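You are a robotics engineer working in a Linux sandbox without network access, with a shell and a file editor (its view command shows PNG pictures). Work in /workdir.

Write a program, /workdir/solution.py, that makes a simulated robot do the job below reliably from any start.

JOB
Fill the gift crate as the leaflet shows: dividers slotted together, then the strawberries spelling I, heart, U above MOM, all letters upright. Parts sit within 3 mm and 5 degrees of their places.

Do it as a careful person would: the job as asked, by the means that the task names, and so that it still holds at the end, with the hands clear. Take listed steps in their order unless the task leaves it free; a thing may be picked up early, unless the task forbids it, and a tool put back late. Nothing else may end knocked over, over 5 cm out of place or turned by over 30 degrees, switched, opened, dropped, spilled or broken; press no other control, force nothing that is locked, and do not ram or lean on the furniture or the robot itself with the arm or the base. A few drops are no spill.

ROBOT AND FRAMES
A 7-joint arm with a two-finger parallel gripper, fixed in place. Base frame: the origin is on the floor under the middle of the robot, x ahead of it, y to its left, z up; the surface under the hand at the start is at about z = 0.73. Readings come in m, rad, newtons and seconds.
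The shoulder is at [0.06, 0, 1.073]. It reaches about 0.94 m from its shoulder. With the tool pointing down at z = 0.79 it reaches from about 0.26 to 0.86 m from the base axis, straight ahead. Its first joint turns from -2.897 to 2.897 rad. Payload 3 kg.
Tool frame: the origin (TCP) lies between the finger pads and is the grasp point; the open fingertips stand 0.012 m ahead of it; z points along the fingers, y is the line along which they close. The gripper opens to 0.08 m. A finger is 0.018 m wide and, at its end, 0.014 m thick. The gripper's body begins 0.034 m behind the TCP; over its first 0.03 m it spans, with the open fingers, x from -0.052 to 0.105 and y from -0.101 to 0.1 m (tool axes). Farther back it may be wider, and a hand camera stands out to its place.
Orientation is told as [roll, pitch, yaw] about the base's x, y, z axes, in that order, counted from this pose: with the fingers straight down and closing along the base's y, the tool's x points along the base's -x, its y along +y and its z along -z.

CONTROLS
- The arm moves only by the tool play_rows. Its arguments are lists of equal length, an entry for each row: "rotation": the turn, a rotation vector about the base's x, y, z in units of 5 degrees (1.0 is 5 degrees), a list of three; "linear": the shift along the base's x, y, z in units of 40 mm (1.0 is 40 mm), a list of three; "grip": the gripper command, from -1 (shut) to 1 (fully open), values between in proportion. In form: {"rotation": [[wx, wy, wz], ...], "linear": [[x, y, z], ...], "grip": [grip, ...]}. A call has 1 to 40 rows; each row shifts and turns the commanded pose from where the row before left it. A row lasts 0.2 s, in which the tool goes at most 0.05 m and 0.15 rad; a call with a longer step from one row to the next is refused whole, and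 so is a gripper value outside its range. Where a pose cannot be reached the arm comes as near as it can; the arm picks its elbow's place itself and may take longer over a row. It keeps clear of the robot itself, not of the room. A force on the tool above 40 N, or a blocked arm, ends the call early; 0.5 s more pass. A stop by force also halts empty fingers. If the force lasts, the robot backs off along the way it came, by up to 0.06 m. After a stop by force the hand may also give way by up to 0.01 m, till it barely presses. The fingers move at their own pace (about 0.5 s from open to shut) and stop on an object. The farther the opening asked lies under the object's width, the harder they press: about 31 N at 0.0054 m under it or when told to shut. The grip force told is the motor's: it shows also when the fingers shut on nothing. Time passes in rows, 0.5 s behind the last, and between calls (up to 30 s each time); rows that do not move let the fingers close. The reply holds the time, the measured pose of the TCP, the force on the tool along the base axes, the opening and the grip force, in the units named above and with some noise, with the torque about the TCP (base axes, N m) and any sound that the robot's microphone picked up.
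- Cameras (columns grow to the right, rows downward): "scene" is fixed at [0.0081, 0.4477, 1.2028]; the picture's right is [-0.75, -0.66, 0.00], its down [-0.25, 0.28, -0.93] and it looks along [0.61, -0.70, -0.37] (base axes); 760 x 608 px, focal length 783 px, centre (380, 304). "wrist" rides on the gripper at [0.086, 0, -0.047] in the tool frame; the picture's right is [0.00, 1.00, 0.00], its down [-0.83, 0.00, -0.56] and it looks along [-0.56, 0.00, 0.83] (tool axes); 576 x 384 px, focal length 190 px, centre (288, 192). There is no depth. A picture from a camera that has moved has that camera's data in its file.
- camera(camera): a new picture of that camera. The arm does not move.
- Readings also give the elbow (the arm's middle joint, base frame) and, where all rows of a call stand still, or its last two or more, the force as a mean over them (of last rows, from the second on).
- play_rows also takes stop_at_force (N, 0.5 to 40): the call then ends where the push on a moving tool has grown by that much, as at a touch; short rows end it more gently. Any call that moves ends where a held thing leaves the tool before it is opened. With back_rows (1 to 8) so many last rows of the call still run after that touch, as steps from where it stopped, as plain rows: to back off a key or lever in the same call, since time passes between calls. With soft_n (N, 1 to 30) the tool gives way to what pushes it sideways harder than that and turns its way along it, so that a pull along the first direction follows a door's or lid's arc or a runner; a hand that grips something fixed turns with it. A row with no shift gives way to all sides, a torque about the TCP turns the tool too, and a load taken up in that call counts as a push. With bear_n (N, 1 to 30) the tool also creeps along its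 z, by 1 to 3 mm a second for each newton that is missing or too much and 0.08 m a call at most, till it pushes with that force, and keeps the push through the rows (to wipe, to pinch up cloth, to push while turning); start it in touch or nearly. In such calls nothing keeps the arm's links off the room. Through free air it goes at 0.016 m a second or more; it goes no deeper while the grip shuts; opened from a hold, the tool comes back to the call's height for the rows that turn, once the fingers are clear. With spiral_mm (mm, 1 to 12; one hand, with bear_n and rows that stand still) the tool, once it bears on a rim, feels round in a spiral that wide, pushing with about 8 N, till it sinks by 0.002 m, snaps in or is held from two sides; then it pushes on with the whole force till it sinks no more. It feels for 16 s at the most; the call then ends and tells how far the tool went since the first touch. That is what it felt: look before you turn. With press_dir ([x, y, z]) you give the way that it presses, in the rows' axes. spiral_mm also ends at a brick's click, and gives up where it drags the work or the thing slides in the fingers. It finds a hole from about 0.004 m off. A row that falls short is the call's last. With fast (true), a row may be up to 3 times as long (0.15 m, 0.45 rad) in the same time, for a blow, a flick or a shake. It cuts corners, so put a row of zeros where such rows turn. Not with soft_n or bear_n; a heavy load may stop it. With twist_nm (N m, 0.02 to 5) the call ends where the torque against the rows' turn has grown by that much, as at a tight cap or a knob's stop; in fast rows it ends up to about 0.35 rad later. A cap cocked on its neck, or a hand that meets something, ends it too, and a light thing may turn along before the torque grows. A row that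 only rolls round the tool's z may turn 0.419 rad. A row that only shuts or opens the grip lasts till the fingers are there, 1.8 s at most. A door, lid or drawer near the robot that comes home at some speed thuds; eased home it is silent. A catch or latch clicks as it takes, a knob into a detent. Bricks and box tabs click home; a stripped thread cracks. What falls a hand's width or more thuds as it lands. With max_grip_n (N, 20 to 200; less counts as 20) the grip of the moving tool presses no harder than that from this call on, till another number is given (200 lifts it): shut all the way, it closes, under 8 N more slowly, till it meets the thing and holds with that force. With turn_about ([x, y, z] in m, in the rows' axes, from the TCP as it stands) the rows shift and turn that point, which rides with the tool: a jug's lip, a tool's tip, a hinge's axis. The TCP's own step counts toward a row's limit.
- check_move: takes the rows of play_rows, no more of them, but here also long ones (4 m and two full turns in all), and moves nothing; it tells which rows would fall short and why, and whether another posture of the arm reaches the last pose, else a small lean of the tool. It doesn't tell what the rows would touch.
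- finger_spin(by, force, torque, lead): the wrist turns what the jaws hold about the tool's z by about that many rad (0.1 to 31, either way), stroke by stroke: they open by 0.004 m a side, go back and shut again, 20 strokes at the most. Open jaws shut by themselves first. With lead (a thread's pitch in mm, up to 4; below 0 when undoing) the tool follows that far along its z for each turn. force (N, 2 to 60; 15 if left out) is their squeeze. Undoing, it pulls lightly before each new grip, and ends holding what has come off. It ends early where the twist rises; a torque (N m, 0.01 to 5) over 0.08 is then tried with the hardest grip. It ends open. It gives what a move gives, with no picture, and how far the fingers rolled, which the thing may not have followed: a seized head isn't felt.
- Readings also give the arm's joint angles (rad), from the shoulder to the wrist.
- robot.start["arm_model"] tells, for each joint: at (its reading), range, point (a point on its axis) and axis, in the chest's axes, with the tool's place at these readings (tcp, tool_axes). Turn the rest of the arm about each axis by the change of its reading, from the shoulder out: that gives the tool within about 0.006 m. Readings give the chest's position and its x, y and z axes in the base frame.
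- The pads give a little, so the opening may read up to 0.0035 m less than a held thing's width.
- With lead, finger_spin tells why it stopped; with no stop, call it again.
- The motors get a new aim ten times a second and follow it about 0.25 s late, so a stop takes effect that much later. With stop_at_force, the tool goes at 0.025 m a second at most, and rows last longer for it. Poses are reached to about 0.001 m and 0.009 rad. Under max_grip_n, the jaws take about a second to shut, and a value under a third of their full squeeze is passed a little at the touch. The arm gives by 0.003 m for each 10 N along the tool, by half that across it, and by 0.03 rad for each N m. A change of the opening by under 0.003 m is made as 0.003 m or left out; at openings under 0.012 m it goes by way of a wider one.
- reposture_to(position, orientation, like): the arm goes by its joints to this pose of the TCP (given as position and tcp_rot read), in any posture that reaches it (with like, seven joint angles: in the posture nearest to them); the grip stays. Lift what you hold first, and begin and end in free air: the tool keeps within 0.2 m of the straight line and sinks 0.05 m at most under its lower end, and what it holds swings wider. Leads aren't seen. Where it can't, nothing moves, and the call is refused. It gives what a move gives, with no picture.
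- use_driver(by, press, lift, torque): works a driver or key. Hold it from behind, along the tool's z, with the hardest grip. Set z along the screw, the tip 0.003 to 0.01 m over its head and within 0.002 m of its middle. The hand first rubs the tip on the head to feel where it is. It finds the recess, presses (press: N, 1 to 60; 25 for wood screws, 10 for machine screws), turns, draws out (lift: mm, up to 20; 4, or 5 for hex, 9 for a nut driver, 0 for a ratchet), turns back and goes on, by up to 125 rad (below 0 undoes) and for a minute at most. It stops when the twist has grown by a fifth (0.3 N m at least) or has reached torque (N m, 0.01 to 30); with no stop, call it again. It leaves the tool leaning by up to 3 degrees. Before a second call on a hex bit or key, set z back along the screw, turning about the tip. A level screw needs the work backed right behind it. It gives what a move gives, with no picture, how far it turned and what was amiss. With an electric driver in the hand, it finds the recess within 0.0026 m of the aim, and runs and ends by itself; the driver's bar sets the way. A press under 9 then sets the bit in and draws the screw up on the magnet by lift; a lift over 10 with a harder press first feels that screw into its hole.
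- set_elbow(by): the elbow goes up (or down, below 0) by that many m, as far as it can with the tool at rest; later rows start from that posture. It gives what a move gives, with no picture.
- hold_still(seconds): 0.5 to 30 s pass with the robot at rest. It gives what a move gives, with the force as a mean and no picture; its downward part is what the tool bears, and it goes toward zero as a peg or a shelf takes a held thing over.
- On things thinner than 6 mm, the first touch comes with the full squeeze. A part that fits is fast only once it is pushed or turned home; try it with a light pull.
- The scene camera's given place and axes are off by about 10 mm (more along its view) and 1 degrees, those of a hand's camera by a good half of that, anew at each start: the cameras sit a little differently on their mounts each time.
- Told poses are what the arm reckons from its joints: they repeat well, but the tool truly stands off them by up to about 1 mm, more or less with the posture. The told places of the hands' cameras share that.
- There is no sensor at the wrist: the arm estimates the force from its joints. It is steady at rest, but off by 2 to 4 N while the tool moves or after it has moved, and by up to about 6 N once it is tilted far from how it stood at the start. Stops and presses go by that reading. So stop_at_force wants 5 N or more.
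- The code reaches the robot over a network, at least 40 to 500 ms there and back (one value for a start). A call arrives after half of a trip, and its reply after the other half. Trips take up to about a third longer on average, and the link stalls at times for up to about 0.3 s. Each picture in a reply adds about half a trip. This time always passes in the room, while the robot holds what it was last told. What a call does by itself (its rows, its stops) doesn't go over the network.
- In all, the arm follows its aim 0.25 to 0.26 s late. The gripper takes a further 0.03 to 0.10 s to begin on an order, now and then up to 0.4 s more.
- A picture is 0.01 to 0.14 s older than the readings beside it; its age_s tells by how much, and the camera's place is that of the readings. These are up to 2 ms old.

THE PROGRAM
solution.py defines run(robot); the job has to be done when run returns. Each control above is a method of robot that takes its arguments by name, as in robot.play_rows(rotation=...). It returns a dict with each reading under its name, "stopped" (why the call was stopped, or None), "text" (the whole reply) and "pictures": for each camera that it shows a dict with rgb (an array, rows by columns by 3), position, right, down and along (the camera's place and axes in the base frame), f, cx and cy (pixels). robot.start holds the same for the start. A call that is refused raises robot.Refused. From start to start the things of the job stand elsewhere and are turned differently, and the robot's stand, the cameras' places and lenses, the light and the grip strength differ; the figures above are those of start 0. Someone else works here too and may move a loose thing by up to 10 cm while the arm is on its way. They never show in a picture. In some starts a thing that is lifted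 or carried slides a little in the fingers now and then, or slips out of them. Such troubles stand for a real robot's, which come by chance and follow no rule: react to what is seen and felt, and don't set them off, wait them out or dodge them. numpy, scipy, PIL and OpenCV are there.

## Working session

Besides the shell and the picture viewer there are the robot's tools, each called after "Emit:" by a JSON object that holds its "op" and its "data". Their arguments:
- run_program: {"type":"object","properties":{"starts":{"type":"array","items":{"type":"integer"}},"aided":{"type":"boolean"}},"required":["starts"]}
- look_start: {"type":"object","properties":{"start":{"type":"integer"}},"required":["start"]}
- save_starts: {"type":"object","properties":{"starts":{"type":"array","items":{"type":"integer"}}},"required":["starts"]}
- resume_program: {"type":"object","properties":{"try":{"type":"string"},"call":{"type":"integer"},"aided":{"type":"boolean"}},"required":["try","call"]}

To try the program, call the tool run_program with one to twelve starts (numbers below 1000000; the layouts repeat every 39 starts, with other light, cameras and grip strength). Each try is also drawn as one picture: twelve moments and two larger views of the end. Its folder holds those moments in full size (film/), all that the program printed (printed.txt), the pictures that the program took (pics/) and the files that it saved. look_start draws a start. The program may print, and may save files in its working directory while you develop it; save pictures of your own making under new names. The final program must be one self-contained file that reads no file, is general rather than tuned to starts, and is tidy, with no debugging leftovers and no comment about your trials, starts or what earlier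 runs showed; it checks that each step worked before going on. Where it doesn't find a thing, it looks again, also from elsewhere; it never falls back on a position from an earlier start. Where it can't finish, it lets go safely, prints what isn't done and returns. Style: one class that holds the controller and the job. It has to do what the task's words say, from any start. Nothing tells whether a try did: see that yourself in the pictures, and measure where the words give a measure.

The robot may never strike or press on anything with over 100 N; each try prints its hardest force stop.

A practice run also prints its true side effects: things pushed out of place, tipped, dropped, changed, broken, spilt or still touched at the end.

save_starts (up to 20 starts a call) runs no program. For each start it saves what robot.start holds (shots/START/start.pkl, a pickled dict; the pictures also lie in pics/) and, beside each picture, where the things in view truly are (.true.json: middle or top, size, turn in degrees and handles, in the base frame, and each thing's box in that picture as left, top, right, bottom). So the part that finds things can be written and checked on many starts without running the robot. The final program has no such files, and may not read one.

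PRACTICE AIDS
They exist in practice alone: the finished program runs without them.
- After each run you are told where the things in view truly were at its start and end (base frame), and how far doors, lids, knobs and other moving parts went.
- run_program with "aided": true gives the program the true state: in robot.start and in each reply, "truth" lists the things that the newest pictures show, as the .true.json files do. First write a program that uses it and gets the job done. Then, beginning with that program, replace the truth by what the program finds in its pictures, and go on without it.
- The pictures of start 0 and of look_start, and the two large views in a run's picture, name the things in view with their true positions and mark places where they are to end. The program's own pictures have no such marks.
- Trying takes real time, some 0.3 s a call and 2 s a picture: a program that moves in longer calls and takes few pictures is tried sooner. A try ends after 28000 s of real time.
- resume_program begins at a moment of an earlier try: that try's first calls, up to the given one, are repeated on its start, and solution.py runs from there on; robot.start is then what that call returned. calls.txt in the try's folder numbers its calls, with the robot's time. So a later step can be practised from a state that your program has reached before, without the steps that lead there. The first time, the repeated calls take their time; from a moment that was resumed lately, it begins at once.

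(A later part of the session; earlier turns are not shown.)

```bash
cd /workdir && sed -n 1,420p src/e_job.py
```

```text
# ---------------------------------------------------------------- controller and job

class GiftCrateJob:
    """Each place is filled in rounds of finding, taking, putting and measuring a part. A step that doesn't work
    raises RuntimeError, and the next round goes on from whatever the hand holds and the camera sees."""

    def __init__(self, robot):
        self.robot = robot
        self.held = self.stray = None
        self.read(robot.start)
        self.aim, self.opening = self.hand, OPEN
        self.told_camera = inv(self.hand) @ make_view(robot.start["pictures"]["wrist"]).told
        self.mount, self.calibrated = np.eye(4), False
        self.crate = self.rack = self.leaflet = None
        self.loose, self.bare_spots = [], []
        self.start_afresh()
        self.filled, self.beyond_reach = set(), []
        self.troubled = self.cramped = False

    # ------------------------------------------------------------ moving

    def read(self, reply):
        self.hand = frame(Rotation.from_euler("xyz", reply["tcp_rot"]).as_matrix(), reply["position"])
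        self.width = reply["grip_width"]

    def play(self, poses, **options):
        """Takes the hand through the poses, one to a row. Tells why it was stopped, if it was."""
        for first in range(0, len(poses), 40):
            chain = [self.aim] + poses[first:first + 40]
            steps = list(zip(chain, chain[1:]))
            reply = self.robot.play_rows(
                rotation=[(to_twist(b @ inv(a))[3:] / (5 * DEG)).tolist() for a, b in steps],
                linear=[((b - a)[:3, 3] / 0.04).tolist() for a, b in steps],
                grip=[self.opening / 0.04 - 1] * len(steps), **options)
            self.read(reply)
            stopped = reply["stopped"] or ("out of reach" if "out of reach" in reply["text"] else None)
            self.aim = self.hand if stopped else chain[-1] @ from_twist(0.4 * to_twist(inv(chain[-1]) @ self.hand))
            self.check_held(stopped)
            if stopped:
                return stopped
        return None

    def holds(self, shape):
        """Whether the closing fingers stand at a width that such a part can have."""
        least, most = (0, 27 * MM) if is_divider(shape) else (21 * MM, 62 * MM)
        return max(least, self.opening + 1.2 * MM) < self.width < most

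    def check_held(self, stopped):
        if self.held and ("left the tool" in (stopped or "") or not self.holds(self.held.shape)):
            self.stray, self.held = thing(self.held.shape, self.hand @ self.held.pose, sure=False), None
            self.set_grip(self.width + 10 * MM)
            raise RuntimeError("it slipped out of the fingers")

    def path(self, goals, step, swing=0.14):
        poses = [self.aim]
        for goal in goals:
            poses += between(poses[-1], goal, step, swing)
        return poses[1:]

    def move(self, *goals, step=30 * MM):
        poses = self.path(goals, step)
        stopped = self.play(poses + poses[-1:])
        if stopped == "out of reach":
            self.beyond_reach.append(goals[-1])
            self.cramped = True
        if stopped:
            raise RuntimeError(f"a move was stopped: {stopped}")

    def can_reach(self, hand):
        return reachable(hand) and not any(swing_between(hand, other) < 25 * DEG and apart(hand, other)
                                           < 0.015 + 0.2 * tilt_of(other) for other in self.beyond_reach)

    def unfold(self):
        """Brings the arm back to its usual posture, with the hand upright and well over the table."""
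        self.cramped = False
        self.play(self.path([raised(self.aim, max(0, TABLE_Z + 0.15 - self.lowest(self.aim)))], 20 * MM))
        x, y, _ = within_reach(pulled_in(self.hand, 0.03), nearest=0.42)[:3, 3]
        heading = azimuth((x, y))
        self.read(self.robot.reposture_to(position=[x, y, TABLE_Z + 0.25], orientation=[0, 0, heading],
                                          like=[heading, 0, 0, 2.1, 0, 1, 0]))
        self.aim = self.hand

    def feel(self, *goals, force=8):
        """Goes slowly through the goals until something is touched. Tells how far is left to go."""
        self.play(self.path(goals, 4 * MM, 0.02), stop_at_force=force)
        return (inv(goals[-1]) @ self.hand)[2, 3]

    def settle(self, goal, within):
        for _ in range(3):
            if apart(self.hand, goal) < within:
                break
            self.aim = self.hand
            self.move(goal)

    def set_grip(self, opening, **options):
        self.opening = min(opening, OPEN)
        self.play([self.aim] * 2, **options)

    def lowest(self, hand):
        """The height of the lowest point of the hand and of what it holds."""
        points = corners_of(hand_boxes(self.opening)).reshape(-1, 3)
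        if self.held:
            points = np.vstack([points, apply(self.held.pose, self.held.shape.solid)])
        return apply(hand, points)[:, 2].min()

    def travel(self, goal):
        """Up, across and down to the goal, drawing back from the leaflet where that is in the way."""
        if apart(self.aim, goal) < 15 * MM and swing_between(self.aim, goal) < 15 * DEG:
            return self.move(goal)
        depth = max(hand[2, 3] - self.lowest(hand) for hand in [self.aim] + self.path([goal], 1))
        z = depth + (LADEN_PASS_Z if self.held else EMPTY_PASS_Z)
        up, over = (raised(hand, max(0, z - hand[2, 3])) for hand in (self.aim, goal))
        leaflet = [self.leaflet] if self.leaflet else []
        for back in (0, 0.04, 0.08, 0.14):
            goals = [up] + [pulled_in(hand, back) for hand in (up, over) if back] + [over, goal]
            if all(clearance(hand, OPEN, leaflet) > 5 * MM for hand in self.path(goals, 0.02)):
                break
        return self.move(*goals, step=(25 if self.held else 40) * MM)

    # ------------------------------------------------------------ what is known

    def target(self, index):
        return self.crate.pose @ PLACES[index].within

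    def contents(self, but=None):
        return [thing(PLACES[index].shape, self.target(index)) for index in self.filled - {but}]

    def things(self, but=None):
        known = [self.crate, self.rack, self.leaflet] + self.contents() + self.loose
        return [other for other in known if other and other is not but]

    def missing(self):
        return [place.shape for index, place in enumerate(PLACES) if index not in self.filled]

    def found(self, shape):
        return [part for part in self.loose if part.shape is shape and part.sure]

    def note_loose(self, parts):
        """Newly seen parts replace those known at their places, and the oldest of their kind."""
        kept, missing = [], self.missing()
        for part in sorted(parts + self.loose, key=lambda each: not each.sure):
            room = sum(shape is part.shape for shape in missing) - sum(each.shape is part.shape for each in kept)
            if room > 0 and all(norm(middle_of(part) - middle_of(each)) > (8 if is_divider(each.shape) else 22) * MM
                                for each in kept):
                kept.append(part)
        self.loose = kept

    def forget(self, part):
        self.loose = [other for other in self.loose if other is not part]

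    def note_crate(self, found):
        """It takes less to confirm the crate where it was than to find it elsewhere. It is the same when turned
        half round; the message keeps the direction it had."""
        if not found or (self.calibrated and abs(found.pose[2, 3] - TABLE_Z) > 5 * MM):
            return False
        unmoved = (self.crate and apart(found.pose, self.crate.pose) < 1.5 * MM
                   and swing_between(found.pose, self.crate.pose) < 1 * DEG)
        if found.quality < (0.58 if unmoved else 0.7):
            return False
        heading = yaw_of(self.crate.pose) if self.filled else azimuth(found.pose[:3, 3]) - 80 * DEG
        if abs(wrap(yaw_of(found.pose) - heading)) > np.pi / 2:
            found.pose = found.pose @ level(0, 0, 0, np.pi)
        self.crate = found
        return True

    # ------------------------------------------------------------ looking

    def look(self):
        view = make_view(self.robot.camera(camera="wrist")["pictures"]["wrist"], self.mount)
        view.hand = view.told @ inv(self.told_camera)
        view.screens = [(view.hand, finger_boxes(self.width, (1 if self.calibrated else 7) * MM))]
        return screened(view, [self.leaflet] if self.leaflet else [])

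    def look_over(self, point, height, ahead=0.0, turned=0.0, pitch=0.0):
        hand = level(*point[:2], TABLE_Z + height, azimuth(point) + turned * DEG)
        hand = within_reach(hand @ frame(turn(y=pitch * DEG), (ahead, 0, 0)))
        while clearance(hand, OPEN, [self.leaflet] if self.leaflet else []) < 10 * MM:
            hand = pulled_in(hand, 0.02)
        if not self.held:
            self.opening = OPEN
        self.travel(hand)
        return self.look()

    def look_around(self, point, height):
        """Views of a point from three sides."""
        turns = (90, 5, -80) if wrist_turn(self.hand) > 5 * DEG else (-80, 5, 90)
        return [self.look_over(point, height, turned=turned) for turned in turns]

    def stations(self, first_side):
        """Points of the table around the crate, beginning on its left (1) or right (-1)."""
        middle = self.crate.pose[:3, 3]
        ahead = outward(middle)
        left = np.cross((0, 0, 1), ahead)
        for out, aside in ((0, 0.24), (0, 0), (-0.17, 0.2), (-0.17, 0), (-0.05, 0.36), (0.1, 0.24),
                           (0, -0.24), (-0.17, -0.2)):
            yield middle + out * ahead + aside * first_side * left

    def see_crate(self, view):
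        """Finds the crate in this view, where it last was or elsewhere."""
        if self.held:
            view = screened(view, [thing(self.held.shape, view.hand @ self.held.pose)])
        found = self.crate and find_crate_near(screened(view, self.contents() + self.loose), self.crate.pose,
                                               12 * MM, self.calibrated)
        if not found or found.quality < 0.8:
            found = best_of([found, find_crate(view, self.calibrated)])
        return self.note_crate(found)

    def locate_crate(self):
        """A view from high over the crate. Where that doesn't show it, the hand looks along the table."""
        for _ in range(3):
            if self.crate:
                above = self.crate.pose
                view = self.look_over(above[:3, 3], 0.22, -0.04)
                if self.see_crate(view):
                    if apart(above, self.crate.pose) < 0.12:
                        return view
                    continue
            heading = azimuth(self.crate.pose[:3, 3] if self.crate else self.robot.start["position"])
            points = [SHOULDER + turn(z=heading + aside * DEG) @ [0.5, 0, 0] for aside in (0, 25, -25, 50, -50)]
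            if not any(self.see_crate(self.look_over(point, 0.22)) for point in points):
                break
        raise RuntimeError("the crate was not found")

    def calibrate(self):
        """Finds how the camera sits on the hand from views of the crate from several sides."""
        views, matches, misfit = [], [], np.inf
        for height, ahead, turned, pitch in ((0.11, 0, 0, 0), (0.08, 0, -90, 0), (0.11, -0.04, -30, -20),
                                             (0.12, 0.02, 30, 20), (0.08, 0, 90, 0), (0.08, 0, 150, 0)):
            view = self.look_over(self.crate.pose[:3, 3], height, ahead, turned, pitch)
            found = find_crate_near(view, self.crate.pose, 25 * MM, calibrated=False)
            if found and found.quality > 0.65:
                views.append(view)
                matches += found.matches
                self.mount, self.crate.pose, misfit = solve_mount(views, matches, self.crate.pose)
        self.calibrated = len(views) >= 5 and misfit < 1.2
        if not self.calibrated:
            self.mount, self.crate = np.eye(4), None
            raise RuntimeError("the views of the crate don't agree")

    def see_leaflet(self):
        view = self.locate_crate()
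        middle = self.crate.pose[:3, 3]
        view.screens = view.screens[:1]
        pose = find_leaflet(view, middle + 0.2 * outward(middle))
        if pose is not None:
            self.leaflet = thing(LEAFLET, pose)

    def see_table(self):
        """Notes patches of bare table before the crate, where a berry can be set down and taken anew."""
        middle = self.crate.pose[:3, 3]
        view = self.look_over(middle - 0.16 * outward(middle), 0.2)
        bare, places = from_above(view, greenness(view).astype(np.float32), TABLE_Z, 10 * MM)
        room = cv2.distanceTransform((bare > 0.4).astype(np.uint8), cv2.DIST_L2, 5) * 10 * MM
        reach = norm(places[..., :2] - SHOULDER[:2], axis=2)
        fit_for_use = (room > 45 * MM) & (reach > 0.34) & (reach < 0.72)
        self.bare_spots = list(zip(places[fit_for_use], room[fit_for_use]))

    def see_berries(self, view):
        seen = find_berries(screened(view, [self.crate] + self.contents()), self.missing())
        for part in seen:
            part.sure = part.quality > SURE
        placed = self.contents()
        self.note_loose([part for part in seen if all(apart(part.pose, each.pose) > 22 * MM for each in placed)])

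    def see_dividers(self, view):
        view = screened(view, [self.crate])
        found = find_rack(view, self.crate.pose)
        if found and found.quality > 0.6:
            standing = find_dividers_in(view, found.pose)
            if standing or not self.rack or apart(found.pose, self.rack.pose) < 0.12:
                self.rack = found
            self.note_loose(standing)

    def see_part(self, view, part):
        """Finds a loose part again from the one view that the hand has above it. A pose that was measured from
        several sides is only confirmed."""
        view = screened(view, self.things(but=part))
        if part.view_count > 1:
            found = fit([view], part.shape, part.pose, (1, 1, 1, 2, 2, 2), (3, 2, 2))
            return part if found.quality > 0.4 and norm(middle_of(found) - middle_of(part)) < 5 * MM else None
        if is_divider(part.shape):
            starts = search(view, part.shape, [part.pose @ level(0, 0, 0, a * DEG) for a in (-2, 0, 2)], 6 * MM)
            found = best_of(fit([view], part.shape, start, (3, 5, 0.5, 0.5, 0.3, 5), (3, 2, 2)) for start in starts)
        else:
            found = find_berry_near(view, part.shape, part.pose[:3, 3], 14 * MM)
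        return found if found and found.quality > SURE else None

    def see_held(self, view):
        """Measures how the held part sits in the fingers; it is taken to have slid only where the picture shows so."""
        shape, fits, view = self.held.shape, [], screened(view, [self.crate] + self.contents())
        swings = (0, 4, -4) if is_divider(shape) else (0,)
        freedom = (0.4, 1, 1, 0.3, 0.4, 1) if is_divider(shape) else (1, 3, 2, 0.5, 0.5, 4)
        for slid, swung in product((0, 3, 6, 9), swings):
            pose = view.hand @ frame(turn(y=swung * DEG), (0, 0, -slid * MM)) @ self.held.pose
            found = fit([view], shape, pose, freedom, (3, 2, 2, 2))
            found.quality -= 0.01 * slid + 0.1 * bool(swung)
            fits.append(found)
        found = best_of(fits)
        self.held.pose = inv(view.hand) @ found.pose
        return found

    def find_in(self, views, guess, radius):
        """Finds the crate, if it is near, and then a part that may lie any way up."""
        before = self.crate.pose
        if apart(guess.pose, before) < 0.16 and self.see_crate(views[1]):
            near = [screened(view, self.contents() + self.loose + [guess]) for view in views]
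            self.note_crate(fit(near, CRATE, self.crate.pose, (3, 3, 0.5, 0.1, 0.1, 3), (2, 2)))
            if is_over(guess.pose, before):
                guess = thing(guess.shape, self.crate.pose @ inv(before) @ guess.pose)
        known = [other for other in self.things() if other.sure]
        found = find_anyhow(views, guess, known, radius)
        within = inv(self.crate.pose) @ found.pose
        if not is_divider(found.shape) and tilt_of(within) < 4 * DEG and abs(within[2, 3] - CRATE_FLOOR) < 2.5 * MM \
                and is_over(found.pose, self.crate.pose):
            standing = self.crate.pose @ level(*within[:2, 3], CRATE_FLOOR, yaw_of(within))
            found.pose = fit([screened(view, known) for view in views], found.shape, standing,
                             (3, 3, 0.01, 0.01, 0.01, 5), (2, 2)).pose
        return found

    def examine(self, guess):
        """Measures a part from close by. Notes it as a loose one if it is surely there."""
        found = self.find_in(self.look_around(middle_of(guess), 0.11), guess, 30 * MM)
        if found.sure:
            self.note_loose([found])
        return found

    def search_for(self, shape, last_seen=None):
        """Looks for a part where it was last seen and then all over the table, however it may lie."""
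        see = self.see_dividers if is_divider(shape) else self.see_berries
        wanted = sum(each is shape for each in self.missing())
        if last_seen is None:
            see(self.locate_crate())
            kin = [part.pose[:3, 3] for part in self.loose if is_divider(part.shape) == is_divider(shape)]
            if kin:
                see(self.look_over(np.mean(kin, axis=0), 0.11 if is_divider(shape) else 0.17, 0.02))
            wanted = 1
            for part in [each for each in self.loose if each.shape is shape and not self.found(shape)]:
                self.forget(part)
                self.examine(part)
        for point in [last_seen] * (last_seen is not None) + list(self.stations(1 if is_divider(shape) else -1)):
            if len(self.found(shape)) >= wanted:
                break
            views = self.look_around(point, 0.17)
            see(views[1])
            if len(self.found(shape)) < wanted:
                likeliest = self.find_in(views, thing(shape, level(*point[:2], TABLE_Z)), 0.13)
                if likeliest.quality > 0.15:
                    self.examine(likeliest)

    # ------------------------------------------------------------ taking

    def goals(self, shape, target, in_hand):
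        """The hand's poses that bring a held part to the target; a divider may go in either way round."""
        flips = (0, np.pi) if is_divider(shape) else (0,)
        hands = [target @ level(0, 0, 0, flip) @ inv(in_hand) for flip in flips]
        return sorted(filter(self.can_reach, hands), key=wrist_strain)

    def start_afresh(self):
        """Forgets the grips and drags that didn't help. The limit tells how poor a grip is still worth trying."""
        self.failed_grips, self.drags, self.grip_limit = [], [], GRIP_LIMIT

    def plan_grip(self, part, target):
        """The best way to take a part: firm, clear of other things, and leading straight to the target."""
        others, best = self.things(but=part), SimpleNamespace(cost=np.inf)
        for way in sorted(grips(part), key=lambda each: each.cost):
            if way.cost >= best.cost:
                break
            lift = -min(headroom(way.hand, way.opening, others), 0)
            way.hand = raised(way.hand, lift)
            if lift > way.spare or not (self.can_reach(way.hand) and self.can_reach(backed(way.hand))):
                continue
            gap = clearance(way.hand, way.opening, others, HOVER) / MM
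            way.cost += 3 * np.clip(4 - gap, 0, 3) + 25 * max(0, 1 - gap) + 50 * max(0, -0.5 - gap)
            if way.kind == "across" and not self.goals(part.shape, target, inv(way.hand) @ part.pose):
                way.cost += 25
            way.cost += 30 * sum(norm((way.hand - hand)[:3, 3]) < 9 * MM and swing_between(way.hand, hand) < 25 * DEG
                                 for hand in self.failed_grips)
            if way.cost < best.cost:
                best = way
        return best

    def hover(self, part, target):
        way = self.plan_grip(part, target)
        if way.cost == np.inf:
            raise RuntimeError("the fingers can't get at it")
        self.opening = way.opening
        self.travel(backed(way.hand))
        return way

    def approach(self, part, target):
        """Brings the open hand over a part and makes sure that it is still there. Returns the planned grip."""
        for _ in range(3):
            self.hover(part, target)
            found = self.see_part(self.look(), part)
            if not found:
                raise RuntimeError("it is no longer where it was")
            before, part.pose = part.pose, found.pose
            if apart(before, part.pose) < 8 * MM and swing_between(before, part.pose) < 12 * DEG:
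                break
        return self.hover(part, target)

    def drag(self, part):
        """Draws a part that leaves the fingers no room towards free table, with the shut fingers on top of it."""
        others, middle = self.things(but=part), middle_of(part)
        shift = way_out(self.look_over(middle, 0.17), part, others, self.drags)
        outline = apply(part.pose, part.shape.solid)
        top = outline[norm(outline[:, :2] - middle[:2], axis=1) < 20 * MM, 2].max()
        hand = roomiest([level(*(middle + share * shift + aside)[:2], top + FINGERTIP, yaw * DEG)
                         for share in (0, 0.2) for aside in oval((4 * MM, 4 * MM), 0, 4) for yaw in range(0, 360, 10)],
                        0, others)
        self.forget(part)
        self.drags.append(shift)
        self.stray, self.opening, self.grip_limit = part, 0.0, GRIP_LIMIT + 90
        self.travel(raised(hand, 20 * MM))
        self.feel(raised(hand, -10 * MM), force=6)
        self.stray = thing(part.shape, frame(None, shift) @ part.pose)
        self.play(self.path([frame(None, shift) @ self.aim], 3 * MM), bear_n=6)
        self.aim = self.hand
```

```bash
cd /workdir && sed -n 420,741p src/e_job.py
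```

```text
        self.aim = self.hand
        self.move(backed(self.aim), step=15 * MM)

    def scoop(self, way):
        """Raises a divider that lies on the rim: the ledge behind one pad lifts its top edge while the other
        pad holds its foot, until it stands between the fingers."""
        start = way.hand
        for pad, opening, ledge in SCOOP[1:]:
            self.opening = opening * MM
            self.move(start @ level(0, way.side * (pad + opening / 2 - 12) * MM, (ledge + 3) * MM), step=4 * MM)

    def enclose(self, part, target):
        """Brings the open fingers down on both sides of a part. Returns the planned grip."""
        self.forget(part)
        self.stray = part
        way = self.approach(part, target)
        self.failed_grips.append(way.hand)
        self.grip_limit -= 45
        self.move(backed(way.hand, 30 * MM))
        left = self.feel(way.hand)
        if left > 2.5 * MM:
            raise RuntimeError("the fingers met something on their way down")
        if way.kind == "edges":
            self.move(raised(way.hand, max(left, 0) + 0.3 * MM))
        return way

    def grip(self, part, way):
        """Shuts the fingers on the enclosed part and notes how it sits in them."""
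        in_hand = inv(self.hand) @ part.pose
        if way.kind == "scoop":
            self.scoop(way)
            in_hand = level(in_hand[0, 3], 0, -22 * MM)
        self.set_grip(way.shut, max_grip_n=200 if way.kind in ("faces", "scoop") else 20)
        if not self.holds(part.shape) or self.width > way.opening - MM:
            self.set_grip(self.width + 10 * MM)
            raise RuntimeError("the fingers missed it")
        if way.kind == "faces":
            upright = np.sign(in_hand[2, 2])
            length_way = unit(in_hand[:3, 0] * [1, 0, 1])
            across = np.array([0, upright * np.sign(length_way[0]), 0])
            in_hand[:3, :3] = np.c_[length_way, across, np.cross(length_way, across)]
        if way.kind != "pinch":
            in_hand[1, 3] -= apply(in_hand, part.shape.middle)[1]
        self.held = SimpleNamespace(shape=part.shape, pose=in_hand, direct=way.kind in ("faces", "scoop", "across"))
        self.stray = None

    def take(self, part, target):
        way = self.enclose(part, target)
        self.grip(part, way)
        self.move(raised(self.aim, 12 * MM), step=6 * MM)
        if way.kind == "faces" and is_over(part.pose, self.crate.pose) and not self.see_crate(self.look()):
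            self.feel(way.hand)
            self.let_go()
            raise RuntimeError("the crate came up with it")
        self.start_afresh()

    # ------------------------------------------------------------ putting

    def let_go(self, expected=None, wider=12 * MM):
        """Opens and backs off. What was held is then expected at this pose, and has to be looked at."""
        if self.held:
            self.stray = thing(self.held.shape, self.hand @ self.held.pose if expected is None else expected)
        self.held = None
        self.set_grip(self.width + wider)
        self.move(backed(self.aim), step=15 * MM)

    def is_ready(self, target):
        """Whether the held part can go to its target in this grip."""
        shape, pose = self.held.shape, self.held.pose
        if is_divider(shape):
            middle = apply(pose, shape.middle)
            sits_well = self.width < 7 * MM and fingers_fit(shape, middle[0])
        else:
            sits_well = abs(pose[1, 2]) < 0.16
        return self.held.direct and sits_well and tilt_of(pose) < 25 * DEG and bool(self.goals(shape, target, pose))

    def aim_at(self, index):
        """Brings the held part over its place, checking part and crate in one picture.
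        Returns the hand's pose that seats it."""
        def seating():
            if not self.is_ready(self.target(index)):
                raise RuntimeError("it can't go into its place in this grip")
            return self.goals(self.held.shape, self.target(index), self.held.pose)[0]

        for _ in range(4):
            goal = seating()
            if is_divider(self.held.shape):
                self.travel(raised(goal, 32 * MM))
            elif apart(self.aim, goal) > 10 * MM or swing_between(self.aim, goal) > 12 * DEG:
                self.travel(raised(goal, 44 * MM))
            view = self.look()
            self.see_held(view)
            if not self.see_crate(view):
                self.locate_crate()
            elif apart(goal, seating()) < 5 * MM:
                return seating()
        self.held.direct = False
        raise RuntimeError("it doesn't come to rest over its place")

    def insert_divider(self, index):
        """One end goes into its slot first and slides up to the wall; the other end then fits too."""
        seat = self.aim_at(index) @ self.held.pose
        side, half = np.sign(-self.held.pose[2, 0] or 1), self.held.shape.length / 2
        steps = [seat @ frame(turn(y=side * rise * MM / (2 * half)), (side * (half + shift * MM), 0, lift * MM))
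                 @ level(-side * half, 0, 0) @ inv(self.held.pose)
                 for shift, lift, rise in ((-1.5, 29, 18), (-1.5, 15, 18), (1.5, 15, 18), (2.5, 15, 3),
                                           (1.7, 10, 0), (1.7, -1, 0))]
        self.move(steps[0])
        left = self.feel(*steps[1:], force=12)
        self.let_go(seat if left < 6 * MM else None)

    def press_home(self, part, index):
        """Pushes a divider that stands in its slots down with the shut fingers, nearer to its higher end."""
        target = self.target(index)
        low, high = divider_feet(part, target)[np.argsort(divider_feet(part, target)[:, 2])]
        along = 0.6 * high[0] * (high[2] - low[2] > 3 * MM)
        hands = [target @ level(along, 0, DIVIDER_HEIGHT + FINGERTIP, flip) for flip in (0, np.pi)]
        hand = min(hands, key=wrist_strain)
        self.forget(part)
        self.stray, self.opening = thing(part.shape, target), 0.0
        self.travel(raised(hand, 25 * MM))
        self.feel(raised(hand, -3 * MM), force=22)
        self.move(backed(hand), step=15 * MM)

    def lay_on_rim(self, index):
        """Lays the held divider flat across the crate's rim, from where it can be scooped up the right way."""
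        shape = self.held.shape
        along = apply(self.held.pose, shape.middle)[0]
        if self.width < 7 * MM:
            lying = frame(turn(x=-22 * DEG)) @ level(0, 0, -25 * MM) @ level(along, 0, 0)
        else:
            slope = np.arcsin(self.held.pose[2, 0] * np.sign(self.held.pose[0, 0]))
            lying = frame(turn(y=-slope), apply(self.held.pose, shape.middle)) @ level(0, 0, -3 * MM)
        place = raised(self.target(index), DIVIDER_HEIGHT)
        spots = ([place @ level(0, 0, 0, np.pi / 2)] if shape is LONG
                 else [place @ level(side * 16 * MM, 0, 0) for side in (1, -1)])
        hands = [spot @ level(0, 0, 0, flip) @ inv(lying) for spot in spots for flip in (0, np.pi)]
        hand = roomiest(hands, 40 * MM, self.things())
        self.travel(raised(hand, 25 * MM))
        self.feel(hand, force=6)
        self.let_go(wider=OPEN if self.width < 7 * MM else 10 * MM)

    def set_berry(self, index):
        goal = self.aim_at(index)
        fingers = apply(goal, corners_of(finger_boxes(self.width)))[..., 2].min()
        goal = raised(goal, max(0, self.crate.pose[2, 3] + CRATE_HEIGHT + 1.5 * MM - fingers))
        self.move(raised(goal, np.clip((self.aim - goal)[2, 3], 0, 30 * MM)))
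        if self.feel(goal) > 2.5 * MM:
            self.held.direct = False
            raise RuntimeError("it met something over its cell")
        self.settle(goal, 1 * MM)
        self.let_go(self.target(index), wider=10 * MM)

    def nudge(self, part, index):
        """Slides a berry within its cell to its place. The fingers only reach its top; shut all the way, they
        would climb it and pin it to the floor. A second move makes up for what the arm gives."""
        target = self.target(index)
        self.enclose(part, target)
        self.start_afresh()
        in_hand = inv(self.hand) @ part.pose
        in_hand[1, 3] -= apply(in_hand, part.shape.middle)[1]
        goal = target @ inv(in_hand)
        goal = raised(goal, (self.hand - goal)[2, 3] + 0.5 * MM)
        self.set_grip(27 * MM, max_grip_n=20)
        self.play(self.path([goal] * 2, 2 * MM))
        self.play(self.path([frame(None, (goal - self.hand)[:3, 3] * [1, 1, 0]) @ self.aim] * 2, 2 * MM))
        self.stray = thing(part.shape, target)
        self.let_go(wider=10 * MM)

    def park(self, index):
        """Sets the held berry down on the table, as upright as may be and turned as its place wants."""
        shape, others = self.held.shape, self.things()
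        releases = []
        for lean, tilt in zip(RELEASE_LEANS, tilt_left(self.held.pose[:3, 2])):
            hand = frame(lean, (0, 0, TABLE_Z))
            hand = raised(hand, TABLE_Z - apply(hand @ self.held.pose, shape.hull)[:, 2].min())
            drop = max(0, -headroom(hand, self.width + 12 * MM, []))
            releases.append((max(tilt / DEG, 10) + 0.1 * tilt / DEG + 0.5 * drop / MM, raised(hand, drop)))
        release = min(releases, key=lambda entry: entry[0])[1]
        heading = yaw_of(self.target(index)) - yaw_of(release @ self.held.pose)
        solids = cKDTree(np.vstack([apply(other.pose, other.shape.solid)[:, :2] for other in others]))
        spots = sorted(self.bare_spots, key=lambda spot: norm(spot[0] - self.hand[:3, 3])
                       - 4 * min(spot[1], solids.query(spot[0][:2])[0], 80 * MM))
        for (spot, _), off in product(spots[:200:5], sorted(range(-180, 180, 15), key=abs)):
            hand = level(*spot[:2], 0, heading + off * DEG) @ release
            if self.can_reach(hand) and reachable(raised(hand, 0.06)) and clearance(hand, OPEN, others) > 8 * MM:
                self.travel(raised(hand, 15 * MM))
                self.feel(raised(hand, 0.5 * MM), force=6)
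                return self.let_go()
        self.see_table()
        raise RuntimeError("there is no room to set it down")

    def set_down(self):
        """Lowers what is held until it touches, on bare table if any is known, and lets go."""
        if self.bare_spots:
            spot, _ = max(self.bare_spots, key=lambda each: each[1])
            self.travel(frame(self.aim[:3, :3], spot + [0, 0, 0.1]))
            self.bare_spots = [each for each in self.bare_spots if norm(each[0] - spot) > 80 * MM]
        self.feel(raised(self.aim, TABLE_Z - self.lowest(self.aim)), force=6)
        self.let_go()

    def put(self, index):
        divider = is_divider(self.held.shape)
        if self.is_ready(self.target(index)):
            (self.insert_divider if divider else self.set_berry)(index)
        else:
            (self.lay_on_rim if divider else self.park)(index)

    # ------------------------------------------------------------ the job

    def is_seated(self, part, index, patience):
        """Whether a part lies at its place. At first it is held to well within what the job allows."""
        shift, swing = misplacement(part, self.target(index))
        return shift < (2.5 - patience) * MM and swing < (4.3 - patience) * DEG

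    def prepare(self):
        if not self.crate:
            self.see_crate(self.look())
        self.see_leaflet()
        self.calibrate()
        self.see_leaflet()
        self.see_table()

    def advance(self, index, patience):
        """One round of work on a place."""
        shape = PLACES[index].shape
        if not self.calibrated:
            self.prepare()
        if self.held and self.held.shape is not shape:
            return self.set_down()
        if self.stray:
            stray, self.stray = self.stray, None
            if not (stray.sure and self.examine(stray).sure):
                self.search_for(stray.shape, middle_of(stray))
        if not self.held:
            if not self.found(shape):
                self.search_for(shape)
            if not self.found(shape):
                raise RuntimeError("it was not found")
            target = self.target(index)
            part = min(self.found(shape),
                       key=lambda each: (not is_nearly_home(each, target), apart(each.pose, self.crate.pose)))
            if self.is_seated(part, index, patience):
                self.forget(part)
                return self.filled.add(index)
            if is_nearly_home(part, target):
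                return (self.press_home if is_divider(shape) else self.nudge)(part, index)
            if self.plan_grip(part, target).cost > self.grip_limit:
                return self.drag(part)
            self.take(part, target)
        return self.put(index)

    def back_off(self):
        """Gets the hand clear of whatever stopped it."""
        self.aim = self.hand
        if self.lowest(self.hand) < LADEN_PASS_Z:
            self.play(self.path([backed(self.aim, 30 * MM)], 10 * MM))
        if self.cramped:
            self.unfold()

    def attempt(self, name, step, *arguments):
        """Gives what a step gives. Where it doesn't work, says why, and the next attempt first backs off."""
        try:
            if self.troubled:
                self.troubled = False
                self.back_off()
            return step(*arguments)
        except (RuntimeError, ValueError, cv2.error, self.robot.Refused) as trouble:
            print(f"{name}: {trouble}")
            self.troubled = True
            return None

    def fill(self, index):
        name = PLACES[index].shape.name
        for count in range(ROUNDS):
            if index not in self.filled:
                self.attempt(name, self.advance, index, np.clip((14 - count) / 8, 0, 1))
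        for _ in range(3):
            if self.held:
                self.attempt(name, self.set_down)
        self.start_afresh()
        return index in self.filled

    def review(self):
        """Looks the filled crate over. Gives the places whose berries seem to have been disturbed."""
        self.locate_crate()
        views = self.look_around(self.crate.pose[:3, 3], 0.13)
        self.note_crate(fit([screened(view, self.contents()) for view in views], CRATE, self.crate.pose,
                            (3, 3, 0.5, 0.1, 0.1, 3), (2, 2)))
        doubtful = []
        for index in sorted(self.filled):
            if not is_divider(PLACES[index].shape):
                others = [self.crate] + self.contents(but=index)
                found = fit([screened(view, others) for view in views], PLACES[index].shape, self.target(index),
                            (4, 4, 0.3, 0.3, 0.3, 8))
                if found.quality < SURE or not self.is_seated(found, index, patience=0.5):
                    doubtful.append(index)
        return doubtful

    def withdraw(self):
        self.move(raised(self.aim, max(0, TABLE_Z + 0.2 - self.aim[2, 3])))

    def run(self):
        for index, place in enumerate(PLACES):
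            if not self.fill(index) and is_divider(place.shape):
                break
        else:
            for _ in range(3):
                doubtful = self.attempt("last look", self.review)
                if doubtful == []:
                    break
                for index in doubtful or []:
                    self.filled.remove(index)
                    self.stray = thing(PLACES[index].shape, self.target(index))
                    self.fill(index)
        self.attempt("hand", self.withdraw)
        undone = [shape.name for shape in self.missing()]
        print(f"Not in place: {', '.join(undone)}." if undone else "The crate is filled.")


def run(robot):
    GiftCrateJob(robot).run()
```

```bash
cd /workdir && cat src/c_wide.py && cat dbg.py
```

```text
# ---------------------------------------------------------------- parts that lie anyhow

def poses_from(rotations, middles, shape):
    poses = np.tile(np.eye(4), (len(middles), 1, 1))
    poses[:, :3, :3] = rotations.as_matrix()
    poses[:, :3, 3] = middles - poses[:, :3, :3] @ shape.middle
    return poses


def middle_of(part):
    return apply(part.pose, part.shape.middle)


def pixels_of(view, poses, points):
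    """Pixels of the points for each of many poses, and the eye's place in each pose's frame."""
    cameras = (inv(view.pose) @ poses).astype(np.float32)
    local = points.astype(np.float32) @ cameras[:, :3, :3].transpose(0, 2, 1) + cameras[:, None, :3, 3]
    return project(view, local), -np.einsum("nij,ni->nj", cameras[:, :3, :3], cameras[:, :3, 3])


def swarm(merit, shape, poses, spread):
    """The best pose that random steps from these lead to. The steps (mm, degrees) shrink from round
    to round, while the poorer poses are given up."""
    chance, spread = np.random.default_rng(len(poses)), np.array(spread) * [MM, MM, MM, DEG, DEG, DEG]
    merits = np.concatenate([merit(poses[k:k + 3000]) for k in range(0, len(poses), 3000)])
    for stage, count in enumerate((200, 150, 100, 60, 40, 25, 15, 10, 8)):
        best = np.argsort(-merits)[:count]
        brood = min(2400 // len(best), 100)
        steps = chance.normal(size=(len(best), brood, 6)) * chance.random((len(best), brood, 1))
        steps *= spread * 0.85 ** stage
        steps[:, 0] = 0
        steps = steps.reshape(-1, 6)
        tried = np.repeat(poses[best], brood, 0) @ poses_from(Rotation.from_rotvec(steps[:, 3:]),
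                                                              shape.middle + steps[:, :3], shape)
        merits = merit(tried).reshape(-1, brood)
        poses, merits = tried.reshape(-1, brood, 4, 4)[np.arange(len(best)), merits.argmax(1)], merits.max(1)
    return poses[np.argsort(-merits)]


def colour_odds(view, colour, spread):
    """From 1 where a pixel is far likelier on a thing of this colour than elsewhere in the picture, to -1."""
    colours, step = np.dstack([view.chroma, view.light]), np.array([0.04, 0.04, 0.15])
    cells = np.ravel_multi_index(np.clip(colours / step + 24, 0, 47).astype(int).transpose(2, 0, 1), (48,) * 3)
    usual = gaussian_filter(np.bincount(cells.ravel(), minlength=48 ** 3).reshape((48,) * 3) / cells.size, 0.8)
    usual = usual.ravel()[cells] / step.prod() + 0.05
    own = np.exp(-(((colours - colour) / spread) ** 2).sum(2) / 2) / (np.prod(spread) * (2 * np.pi) ** 1.5)
    return ((own - usual) / (own + usual)).astype(np.float32)


def covered(view, pose, hulls):
    """The pixels that these convex clouds of points cover."""
    mask = np.zeros(view.light.shape, np.uint8)
    for points in hulls:
        local = apply(inv(view.pose) @ pose, points)
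        if (local[:, 2] > 0.01).all():
            cv2.fillConvexPoly(mask, cv2.convexHull(np.round(project(view, local)).astype(np.int32)), 1)
    return mask > 0


def berry_merit(views, shape, known):
    """Rates poses by how well the berry's coat, cup, leaves and letter cover pixels that look so."""
    looks = []
    for view in views:
        coat = colour_odds(view, shape.colour - [0, 0, 0.2], np.r_[0.045 + 0.09 * np.abs(shape.colour[:2]), 0.45])
        cup, gap = colour_odds(view, CUP_COLOUR, (0.08, 0.06, 0.4)), colour_odds(view, GAP_COLOUR, (0.12, 0.09, 0.4))
        leaf = cv2.dilate(colour_odds(view, LEAF_COLOUR, (0.1, 0.2, 0.4)), np.ones((3, 3)))
        stroke = cv2.morphologyEx(shape.letter_sign * view.light, cv2.MORPH_TOPHAT, np.ones((9, 9)))
        stroke = cv2.dilate(np.clip(stroke / 0.3 - 1, 0, 1), np.ones((3, 3)))
        maps = np.array([np.maximum(coat, stroke - 0.6), cup, gap, leaf + 0.6, stroke - 0.4])
        for other in known:
            if other.shape.body is not None:
                maps[:, covered(view, other.pose, [other.shape.solid])] = -0.4
        maps[:, covered(view, view.hand, corners_of(view.screens[0][1]))] = 0
        looks.append([cv2.GaussianBlur(each, (0, 0), 1.0) for each in maps])
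    letter, normals = shape.points[::3], shape.normals[::3]

    def merit(poses):
        total = 0
        for view, maps in zip(views, looks):
            pixels, eyes = pixels_of(view, poses, np.vstack([shape.skin, letter]))
            towards = unit(eyes - shape.middle)
            shown = np.hstack([shape.shown[NEAREST_DIRECTION.query(towards)[1]],
                               0.35 / len(letter) * np.maximum(towards @ normals.T, 0)])
            kinds = np.r_[shape.kinds, [LETTER] * len(letter)]
            for kind, each in enumerate(maps):
                total += (sample(each, pixels[:, kinds == kind]) * shown[:, kinds == kind]).sum(1)
        return total / len(views)
    return merit


def known_edges(view, known):
    """The pixels that lie on the straight edges of known things, or on the leaflet."""
    mask = np.zeros(view.light.shape, np.uint8)
    for other in known:
        if other.shape is LEAFLET:
            mask |= covered(view, other.pose, corners_of(other.shape.boxes))
        elif other.shape.body is None:
            _, pixels, normals, _ = visible_edges(view, other.shape, other.pose)
            ends = pixels[:, None] + np.array([[-4], [4]]) * (normals[:, None, ::-1] * [1, -1])
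            cv2.polylines(mask, np.round(ends).astype(np.int32), False, 1, 2)
    return mask


def face_points(shape):
    x = shape.length / 2 - 5 * MM
    return np.array([(u, 0, v * DIVIDER_HEIGHT) for u in np.linspace(-x, x, 10) for v in (0.27, 0.73)])


def divider_merit(views, shape, known):
    """Rates poses by how well the slat's edges lie on edges that no known thing explains, and its faces on
    even, pale wood."""
    points, directions, faces, face = shape.points[::3], shape.directions[::3], shape.faces[::3], face_points(shape)
    maps = []
    for view in views:
        tensor = slope_images(view, 1.3)[1]
        pale = colour_odds(view, SLAT_COLOUR, (0.045, 0.06, 0.45)) - 0.5 * norm(tensor, axis=2)
        for other in known:
            if is_divider(other.shape) or other.shape is LEAFLET:
                pale[covered(view, other.pose, corners_of(other.shape.boxes))] = -0.3
        maps.append((tensor * (1 - 0.8 * known_edges(view, known)[..., None].astype(np.float32)), pale))

    def merit(poses):
        total = 0
        for view, (tensor, pale) in zip(views, maps):
            pixels, eyes = pixels_of(view, poses, np.vstack([points, points + MM * directions, face]))
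            pixels, ahead, inside = np.split(pixels, [len(points), 2 * len(points)], axis=1)
            facing = sum((eyes[:, None, k] - points[:, k]) * faces[:, k] > 0 for k in range(3)) > 0
            tx, ty = unit(ahead - pixels).transpose(2, 0, 1)
            along = (sample(tensor, pixels) * np.dstack([ty * ty - tx * tx, -2 * tx * ty])).sum(2)
            total += 0.7 * (along * facing).sum(1) / np.maximum(facing.sum(1), 1) + 0.3 * sample(pale, inside).mean(1)
        return total / len(views)
    return merit


def sunk_into(other, points):
    """How deep each cloud of points reaches into the other thing, beyond a millimetre."""
    local = apply(inv(other.pose), points).astype(np.float32)
    depth = 0
    for low, high in other.shape.boxes:
        inside = np.minimum(local - low, high - local)
        depth = np.maximum(depth, np.minimum(np.minimum(inside[..., 0], inside[..., 1]), inside[..., 2]).max(-1) - MM)
    return depth


def pose_rating(views, shape, known):
    """Rates poses by the pictures, less what speaks against them: floating high, or lying within a solid."""
    merit = (divider_merit if is_divider(shape) else berry_merit)(views, shape, known)
    solids = [other for other in known if other.shape.body is None and other.shape is not LEAFLET]

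    def rating(poses):
        points = shape.solid[::5] @ poses[:, :3, :3].transpose(0, 2, 1) + poses[:, None, :3, 3]
        lowest = points[..., 2].min(1) - TABLE_Z
        sunk = sum(sunk_into(other, points) for other in solids)
        return merit(poses) - 20 * np.abs(lowest - np.clip(lowest, -MM, 45 * MM)) - 40 * sunk
    return rating


def scattered(shape, near, radius):
    """Many poses, any way up, within the radius of a point."""
    chance, count = np.random.default_rng(0), 30000 if is_divider(shape) else 8000
    angle, distance = chance.uniform(0, 2 * np.pi, count), radius * np.sqrt(chance.random(count))
    middles = np.c_[near[0] + distance * np.cos(angle), near[1] + distance * np.sin(angle),
                    TABLE_Z + chance.uniform(2, 50, count) * MM]
    if is_divider(shape):
        angles = chance.uniform(-1, 1, (count, 3)) * [np.pi, 15 * DEG, np.pi]
        return poses_from(Rotation.from_euler("xyz", angles), middles, shape)
    return poses_from(Rotation.random(count, chance), middles, shape)


def notch_contrast(views, shape, pose):
    """How much the places of a divider's notches differ from the wood beside them."""
    sides = np.unique(shape.notches * [1, 0, 1], axis=0)
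    notches = np.c_[np.round(sides[:, 0] / SLOT_X) * SLOT_X, sides[:, 1:]]
    total = 0
    for view in views:
        camera = inv(view.pose) @ pose
        face_on = unit(inv(camera)[:3, 3] - notches)[:, 1]
        inside, beside = (sample(np.dstack([view.light, 2 * view.chroma]), project(view, apply(camera, points)))
                          for points in (notches, notches + 3.5 * (sides - notches)))
        total += np.mean(np.minimum(norm(inside - beside, axis=1), 0.5) * face_on ** 2 * in_sight(view, pose, notches))
    return total


def divider_judge(views, shape, known):
    """Fits a divider, and judges it by those of its edges that are its own and by whether its faces are wood."""
    masks, face = [known_edges(view, known) for view in views], face_points(shape)

    def judged(pose):
        found = fit(views, shape, pose, (4, 4, 4, 12, 12, 12), (5, 4, 3, 2, 2))
        own = np.concatenate([mask[tuple(np.clip(match.pixels.round(), 0, view.size - 1).astype(int).T[::-1])] == 0
                              for view, mask, match in zip(views, masks, found.matches)])
        wood = np.concatenate([sample(woodness(view), project(view, apply(inv(view.pose) @ found.pose, face)))
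                               [in_sight(view, found.pose, face)] for view in views])
        edges = found.good[own].sum() / max(own.sum(), 0.65 * len(own), 90)
        found.quality = edges * min(1, wood.sum() / max(len(wood), 10) / 0.7)
        found.sure = found.quality > 0.62
        return found
    return judged


def berry_judge(views, shape, rating):
    """Fits a berry, and judges it by its edges, and by its colours or its letter."""
    def judged(pose):
        found = fit(views, shape, pose, (4, 4, 4, 12, 12, 12), (5, 4, 3, 2, 2))
        edges, colours = found.quality, rating(found.pose[None])[0]
        found.quality = 0.65 * edges + 0.35 * colours
        letter = np.median([likeness(view, shape, found.pose) for view in views])
        found.sure = (edges > 0.5 and colours > 0.2) or edges * letter > SURE
        return found
    return judged


def find_anyhow(views, guess, known, radius):
    """The likeliest pose of a part within the radius of the guessed one, whichever way up it lies."""
    shape, divider = guess.shape, is_divider(guess.shape)
    rating = pose_rating(views, shape, known)
    views = [screened(view, known) for view in views]
    judged = divider_judge(views, shape, known) if divider else berry_judge(views, shape, rating)
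    found = judged(guess.pose)
    if found.quality < 0.72:
        spread = (25, 8, 8, 40, 8, 8) if divider else (8, 8, 8, 35, 35, 35)
        rough = swarm(rating, shape, scattered(shape, middle_of(guess), radius), spread)
        found = best_of([found] + [judged(pose) for pose in rough])
    if divider:
        flipped = found.pose @ frame(turn(x=np.pi), 2 * shape.middle)
        as_found, over = (notch_contrast(views, shape, pose) + 0.03 * pose[2, 2] for pose in (found.pose, flipped))
        if over > as_found:
            found = judged(flipped)
    return found


# ================= DEV ONLY
import pickle as _pk, time as _tm, traceback as _tb, sys as _sys
_DROP=None
_LOG=[]; _TXT=[]; _DEP=[0]; _U=np.array([MM,MM,MM,DEG,DEG,DEG])
def _fmt(x):
    if isinstance(x,np.ndarray) and x.shape==(4,4): return '<%.1f %.1f %.1f y%.1f t%.1f>'%(*(x[:3,3]*1e3),yaw_of(x)/DEG,tilt_of(x)/DEG)
    if isinstance(x,np.ndarray) and x.shape==(6,): return str((x/_U).round(1).tolist())
    if isinstance(x,np.ndarray): return str(x.round(3).tolist()) if x.size<7 else 'arr'
    if isinstance(x,SimpleNamespace):
        if hasattr(x,'image'): return 'view'
        if hasattr(x,'shape'): return x.shape.name+(_fmt(x.pose) if hasattr(x,'pose') else '')+(' q%.2f'%x.quality if hasattr(x,'quality') else '')+(' e%.2f m%.2f'%(x.edges,x.merit) if hasattr(x,'edges') else '')+(' n%.2f/%.2f'%tuple(x.notch) if hasattr(x,'notch') else '')
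        if hasattr(x,'cost') and hasattr(x,'kind'): return '%s c%.0f o%.0f %s'%(x.kind,x.cost,x.opening*1e3,_fmt(x.hand))
        return getattr(x,'name','ns')
    if isinstance(x,(tuple,list)): return '('+', '.join(map(_fmt,x[:9]))+')'
    if isinstance(x,float): return '%.4f'%x
    return str(x)
def _say(s): _TXT.append('  '*_DEP[0]+s)
class _Proxy:
    def __init__(s,r): s.r=r; s.start=r.start; s.Refused=r.Refused; _LOG.append(('start',r.start)); s.n=0; s.p=0; s.job=None; s.dropped=set(); s.rng=np.random.default_rng(int(_tm.time()*1e3)%2**31)
    def __getattr__(s,name):
        def f(**kw):
            j=s.job; cut=False
            if name=='play_rows' and j.held and len(kw['grip'])>5 and 'stop_at_force' not in kw and _DROP:
                key=j.held.shape.name+str(len(j.filled)); rate=_DROP[0 if j.held.shape.body is None else 1]
                if key not in s.dropped and s.rng.random()<rate:
                    k=int(s.rng.uniform(.15,.95)*len(kw['grip'])); k=min(k,int(s.rng.integers(2,6))) if s.rng.random()<.7 else k; cut=True; kw={a:b[:k+2] for a,b in kw.items()}; kw['grip']=[-1 if i<k else 1 for i in range(len(kw['grip']))]
                s.dropped.add(key)
            r=getattr(s.r,name)(**kw)
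            if cut: r=dict(r,stopped='DEV DROP the held thing left the tool'); j.opening=.08
            s.n+=1; r2=dict(r); j=s.job
            if name=='camera':
                r2['state']=dict(mount=j.mount,crate=j.crate and j.crate.pose,held=j.held and (j.held.shape.name,j.held.pose.copy()),loose=[(p.shape.name,p.pose) for p in j.loose if p.sure],rack=j.rack and j.rack.pose,stray=j.stray and (j.stray.shape.name,j.stray.pose),width=j.width,leaflet=j.leaflet and j.leaflet.pose,filled=sorted(j.filled))
                _say('#%d PIC %d'%(s.n,s.p)); s.p+=1
            else:
                t=r['text'].split('\n'); snd=[l for l in t if 'ound' in l or 'heard' in l]
                _say('#%d t%.0f %s rows %d -> %s y%.1f w%.1f gf%.0f F%s %s %s'%(s.n,r['time'],name,len(kw.get('grip',[])),(np.array(r['position'])*1e3).round(1).tolist(),r['tcp_rot'][2]/DEG,r['grip_width']*1e3,r['gripper_force'],np.round(r['force']).tolist(),(r['stopped'] or '')[:60] or ('REACH' if 'reach' in r['text'] else ''),snd or ''))
            _LOG.append(('pic' if name=='camera' else name,r2)); return r
        return f
_QUIET={'holds','read','play','path','move','contents','things','missing','goals','look','note_loose','note_crate','set_grip','target','found','forget','lowest','check_held','stations','travel','look_over','is_ready','put','can_reach','start_afresh','attempt','hover','advance','approach','see_leaflet_'}
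_KEY={'long divider':'long','short divider':'short','berry I':'white','berry heart':'red','berry U':'pink','berry M':'brown','berry O':'beige'}
def _truth(f):
    tr=[r for t,r in _LOG if r.get('truth')]
    if not tr: return ''
    c=[t for r in tr[-3:][::-1] for t in r['truth'] if t['name'].startswith(_KEY[f.shape.name])]
    if not c: return 'TRUTH none'
    p=apply(f.pose,[0,MM,19*MM] if f.shape.body is not None else f.shape.middle); t=min(c,key=lambda t:round(norm(t['centre']-p)/.02))
    return 'TRUTH d%s tilt%d dyaw%.0f'%(((p-t['centre'])*1e3).round(1).tolist(),t['tilt'],wrap(2*(np.arctan2(f.pose[1,0],f.pose[0,0])-t['yaw']*DEG))/2/DEG)
def _wrap(name,fn):
    def g(self,*a,**k):
        _say(name+_fmt(a)); i=len(_TXT); _DEP[0]+=1
        try: r=fn(self,*a,**k)
        except Exception as e: _DEP[0]-=1; _say('!! %s: %r'%(name,e)); raise
        _DEP[0]-=1; x=''
        if name=='see_crate': x=' '+_fmt(self.crate)
        if name in('see_berries','see_dividers'): x=' '+_fmt(self.loose)
        if name=='see_held' and self.held: x=' inhand '+_fmt(to_twist(inv(level(0,0,0,round(yaw_of(self.held.pose)/(np.pi/2))*np.pi/2))@self.held.pose))
        if name in('find_in','see_part','see_held') and r is not None: x+=' '+_truth(r)
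        if name=='is_seated': x=' off %.1fmm %.1fdeg'%tuple(np.array(misplacement(a[0],self.target(a[1])))/[MM,DEG])
        if name=='is_seated':
            w=inv(self.target(a[1]))@a[0].pose; x+=' rel %s'%np.r_[w[:3,3]*1e3,yaw_of(w)/DEG].round(1).tolist()
        if name=='calibrate': x=_fmt(to_twist(self.mount))
        if name=='see_leaflet': x=_fmt(self.leaflet)
        if r is not None or x:
            if len(_TXT)==i: _TXT[-1]+=' = '+_fmt(r)+x
            else: _say('= '+_fmt(r)+x)
        return r
    return g
for _n,_f in list(vars(GiftCrateJob).items()):
    if callable(_f) and not _n.startswith('_') and _n not in _QUIET and not isinstance(_f,staticmethod): setattr(GiftCrateJob,_n,_wrap(_n,_f))
_fa=find_anyhow
def find_anyhow(views,guess,known,radius):
    f=_fa(views,guess,known,radius)
    _LOG.append(('find',dict(pic=sum(t=='pic' for t,r in _LOG),guess=(guess.shape.name,guess.pose),known=[(k.shape.name,k.pose) for k in known],radius=radius,pose=f.pose))); return f
def run(robot):
    p=_Proxy(robot); t0=_tm.process_time()
    try:
        p.job=GiftCrateJob(p); p.job.run()
    except BaseException: print(_tb.format_exc()[-500:])
    tr=[r for t,r in _LOG if r.get('truth')]
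    if tr:
        T=tr[-1]['truth']; c=[t for t in T if t['name']=='gift crate']
        if c and p.job.crate:
            C=level(*c[0]['centre'][:2],.73,c[0]['yaw']*DEG)
            if abs(wrap(yaw_of(C)-yaw_of(p.job.crate.pose)))>1.5: C=C@level(0,0,0,np.pi)
            o=[]
            for k,pl in enumerate(PLACES):
                b=pl.shape.body is not None; P=C@pl.within@level(0,MM*b,0); key=['long','short','short','white','red','pink','brown','beige','brown'][k]
                c=[t for t in T if t['name'].startswith(key)]
                if not c: o.append(key+'?'); continue
                t=min(c,key=lambda t:norm(np.array(t['centre'][:2])-P[:2,3])); d=apply(inv(P),t['centre'])*1e3; a=wrap(t['yaw']*DEG-yaw_of(P))
                o.append('%.0f,%.0f,%.0f/%.0f%s'%(d[0],d[1],t['foot_top_z'][0]*1e3-736,(a if b else wrap(2*a)/2)/DEG,'t%d'%t['tilt'] if t['tilt'] else ''))
            print('ERR',' '.join(o))
    print('calls',p.n,'pics',p.p,'cpu %.0f'%(_tm.process_time()-t0))
    open('trace.txt','w').write('\n'.join(_TXT)+'\n'); _pk.dump(_LOG,open('log.pkl','wb'))
```

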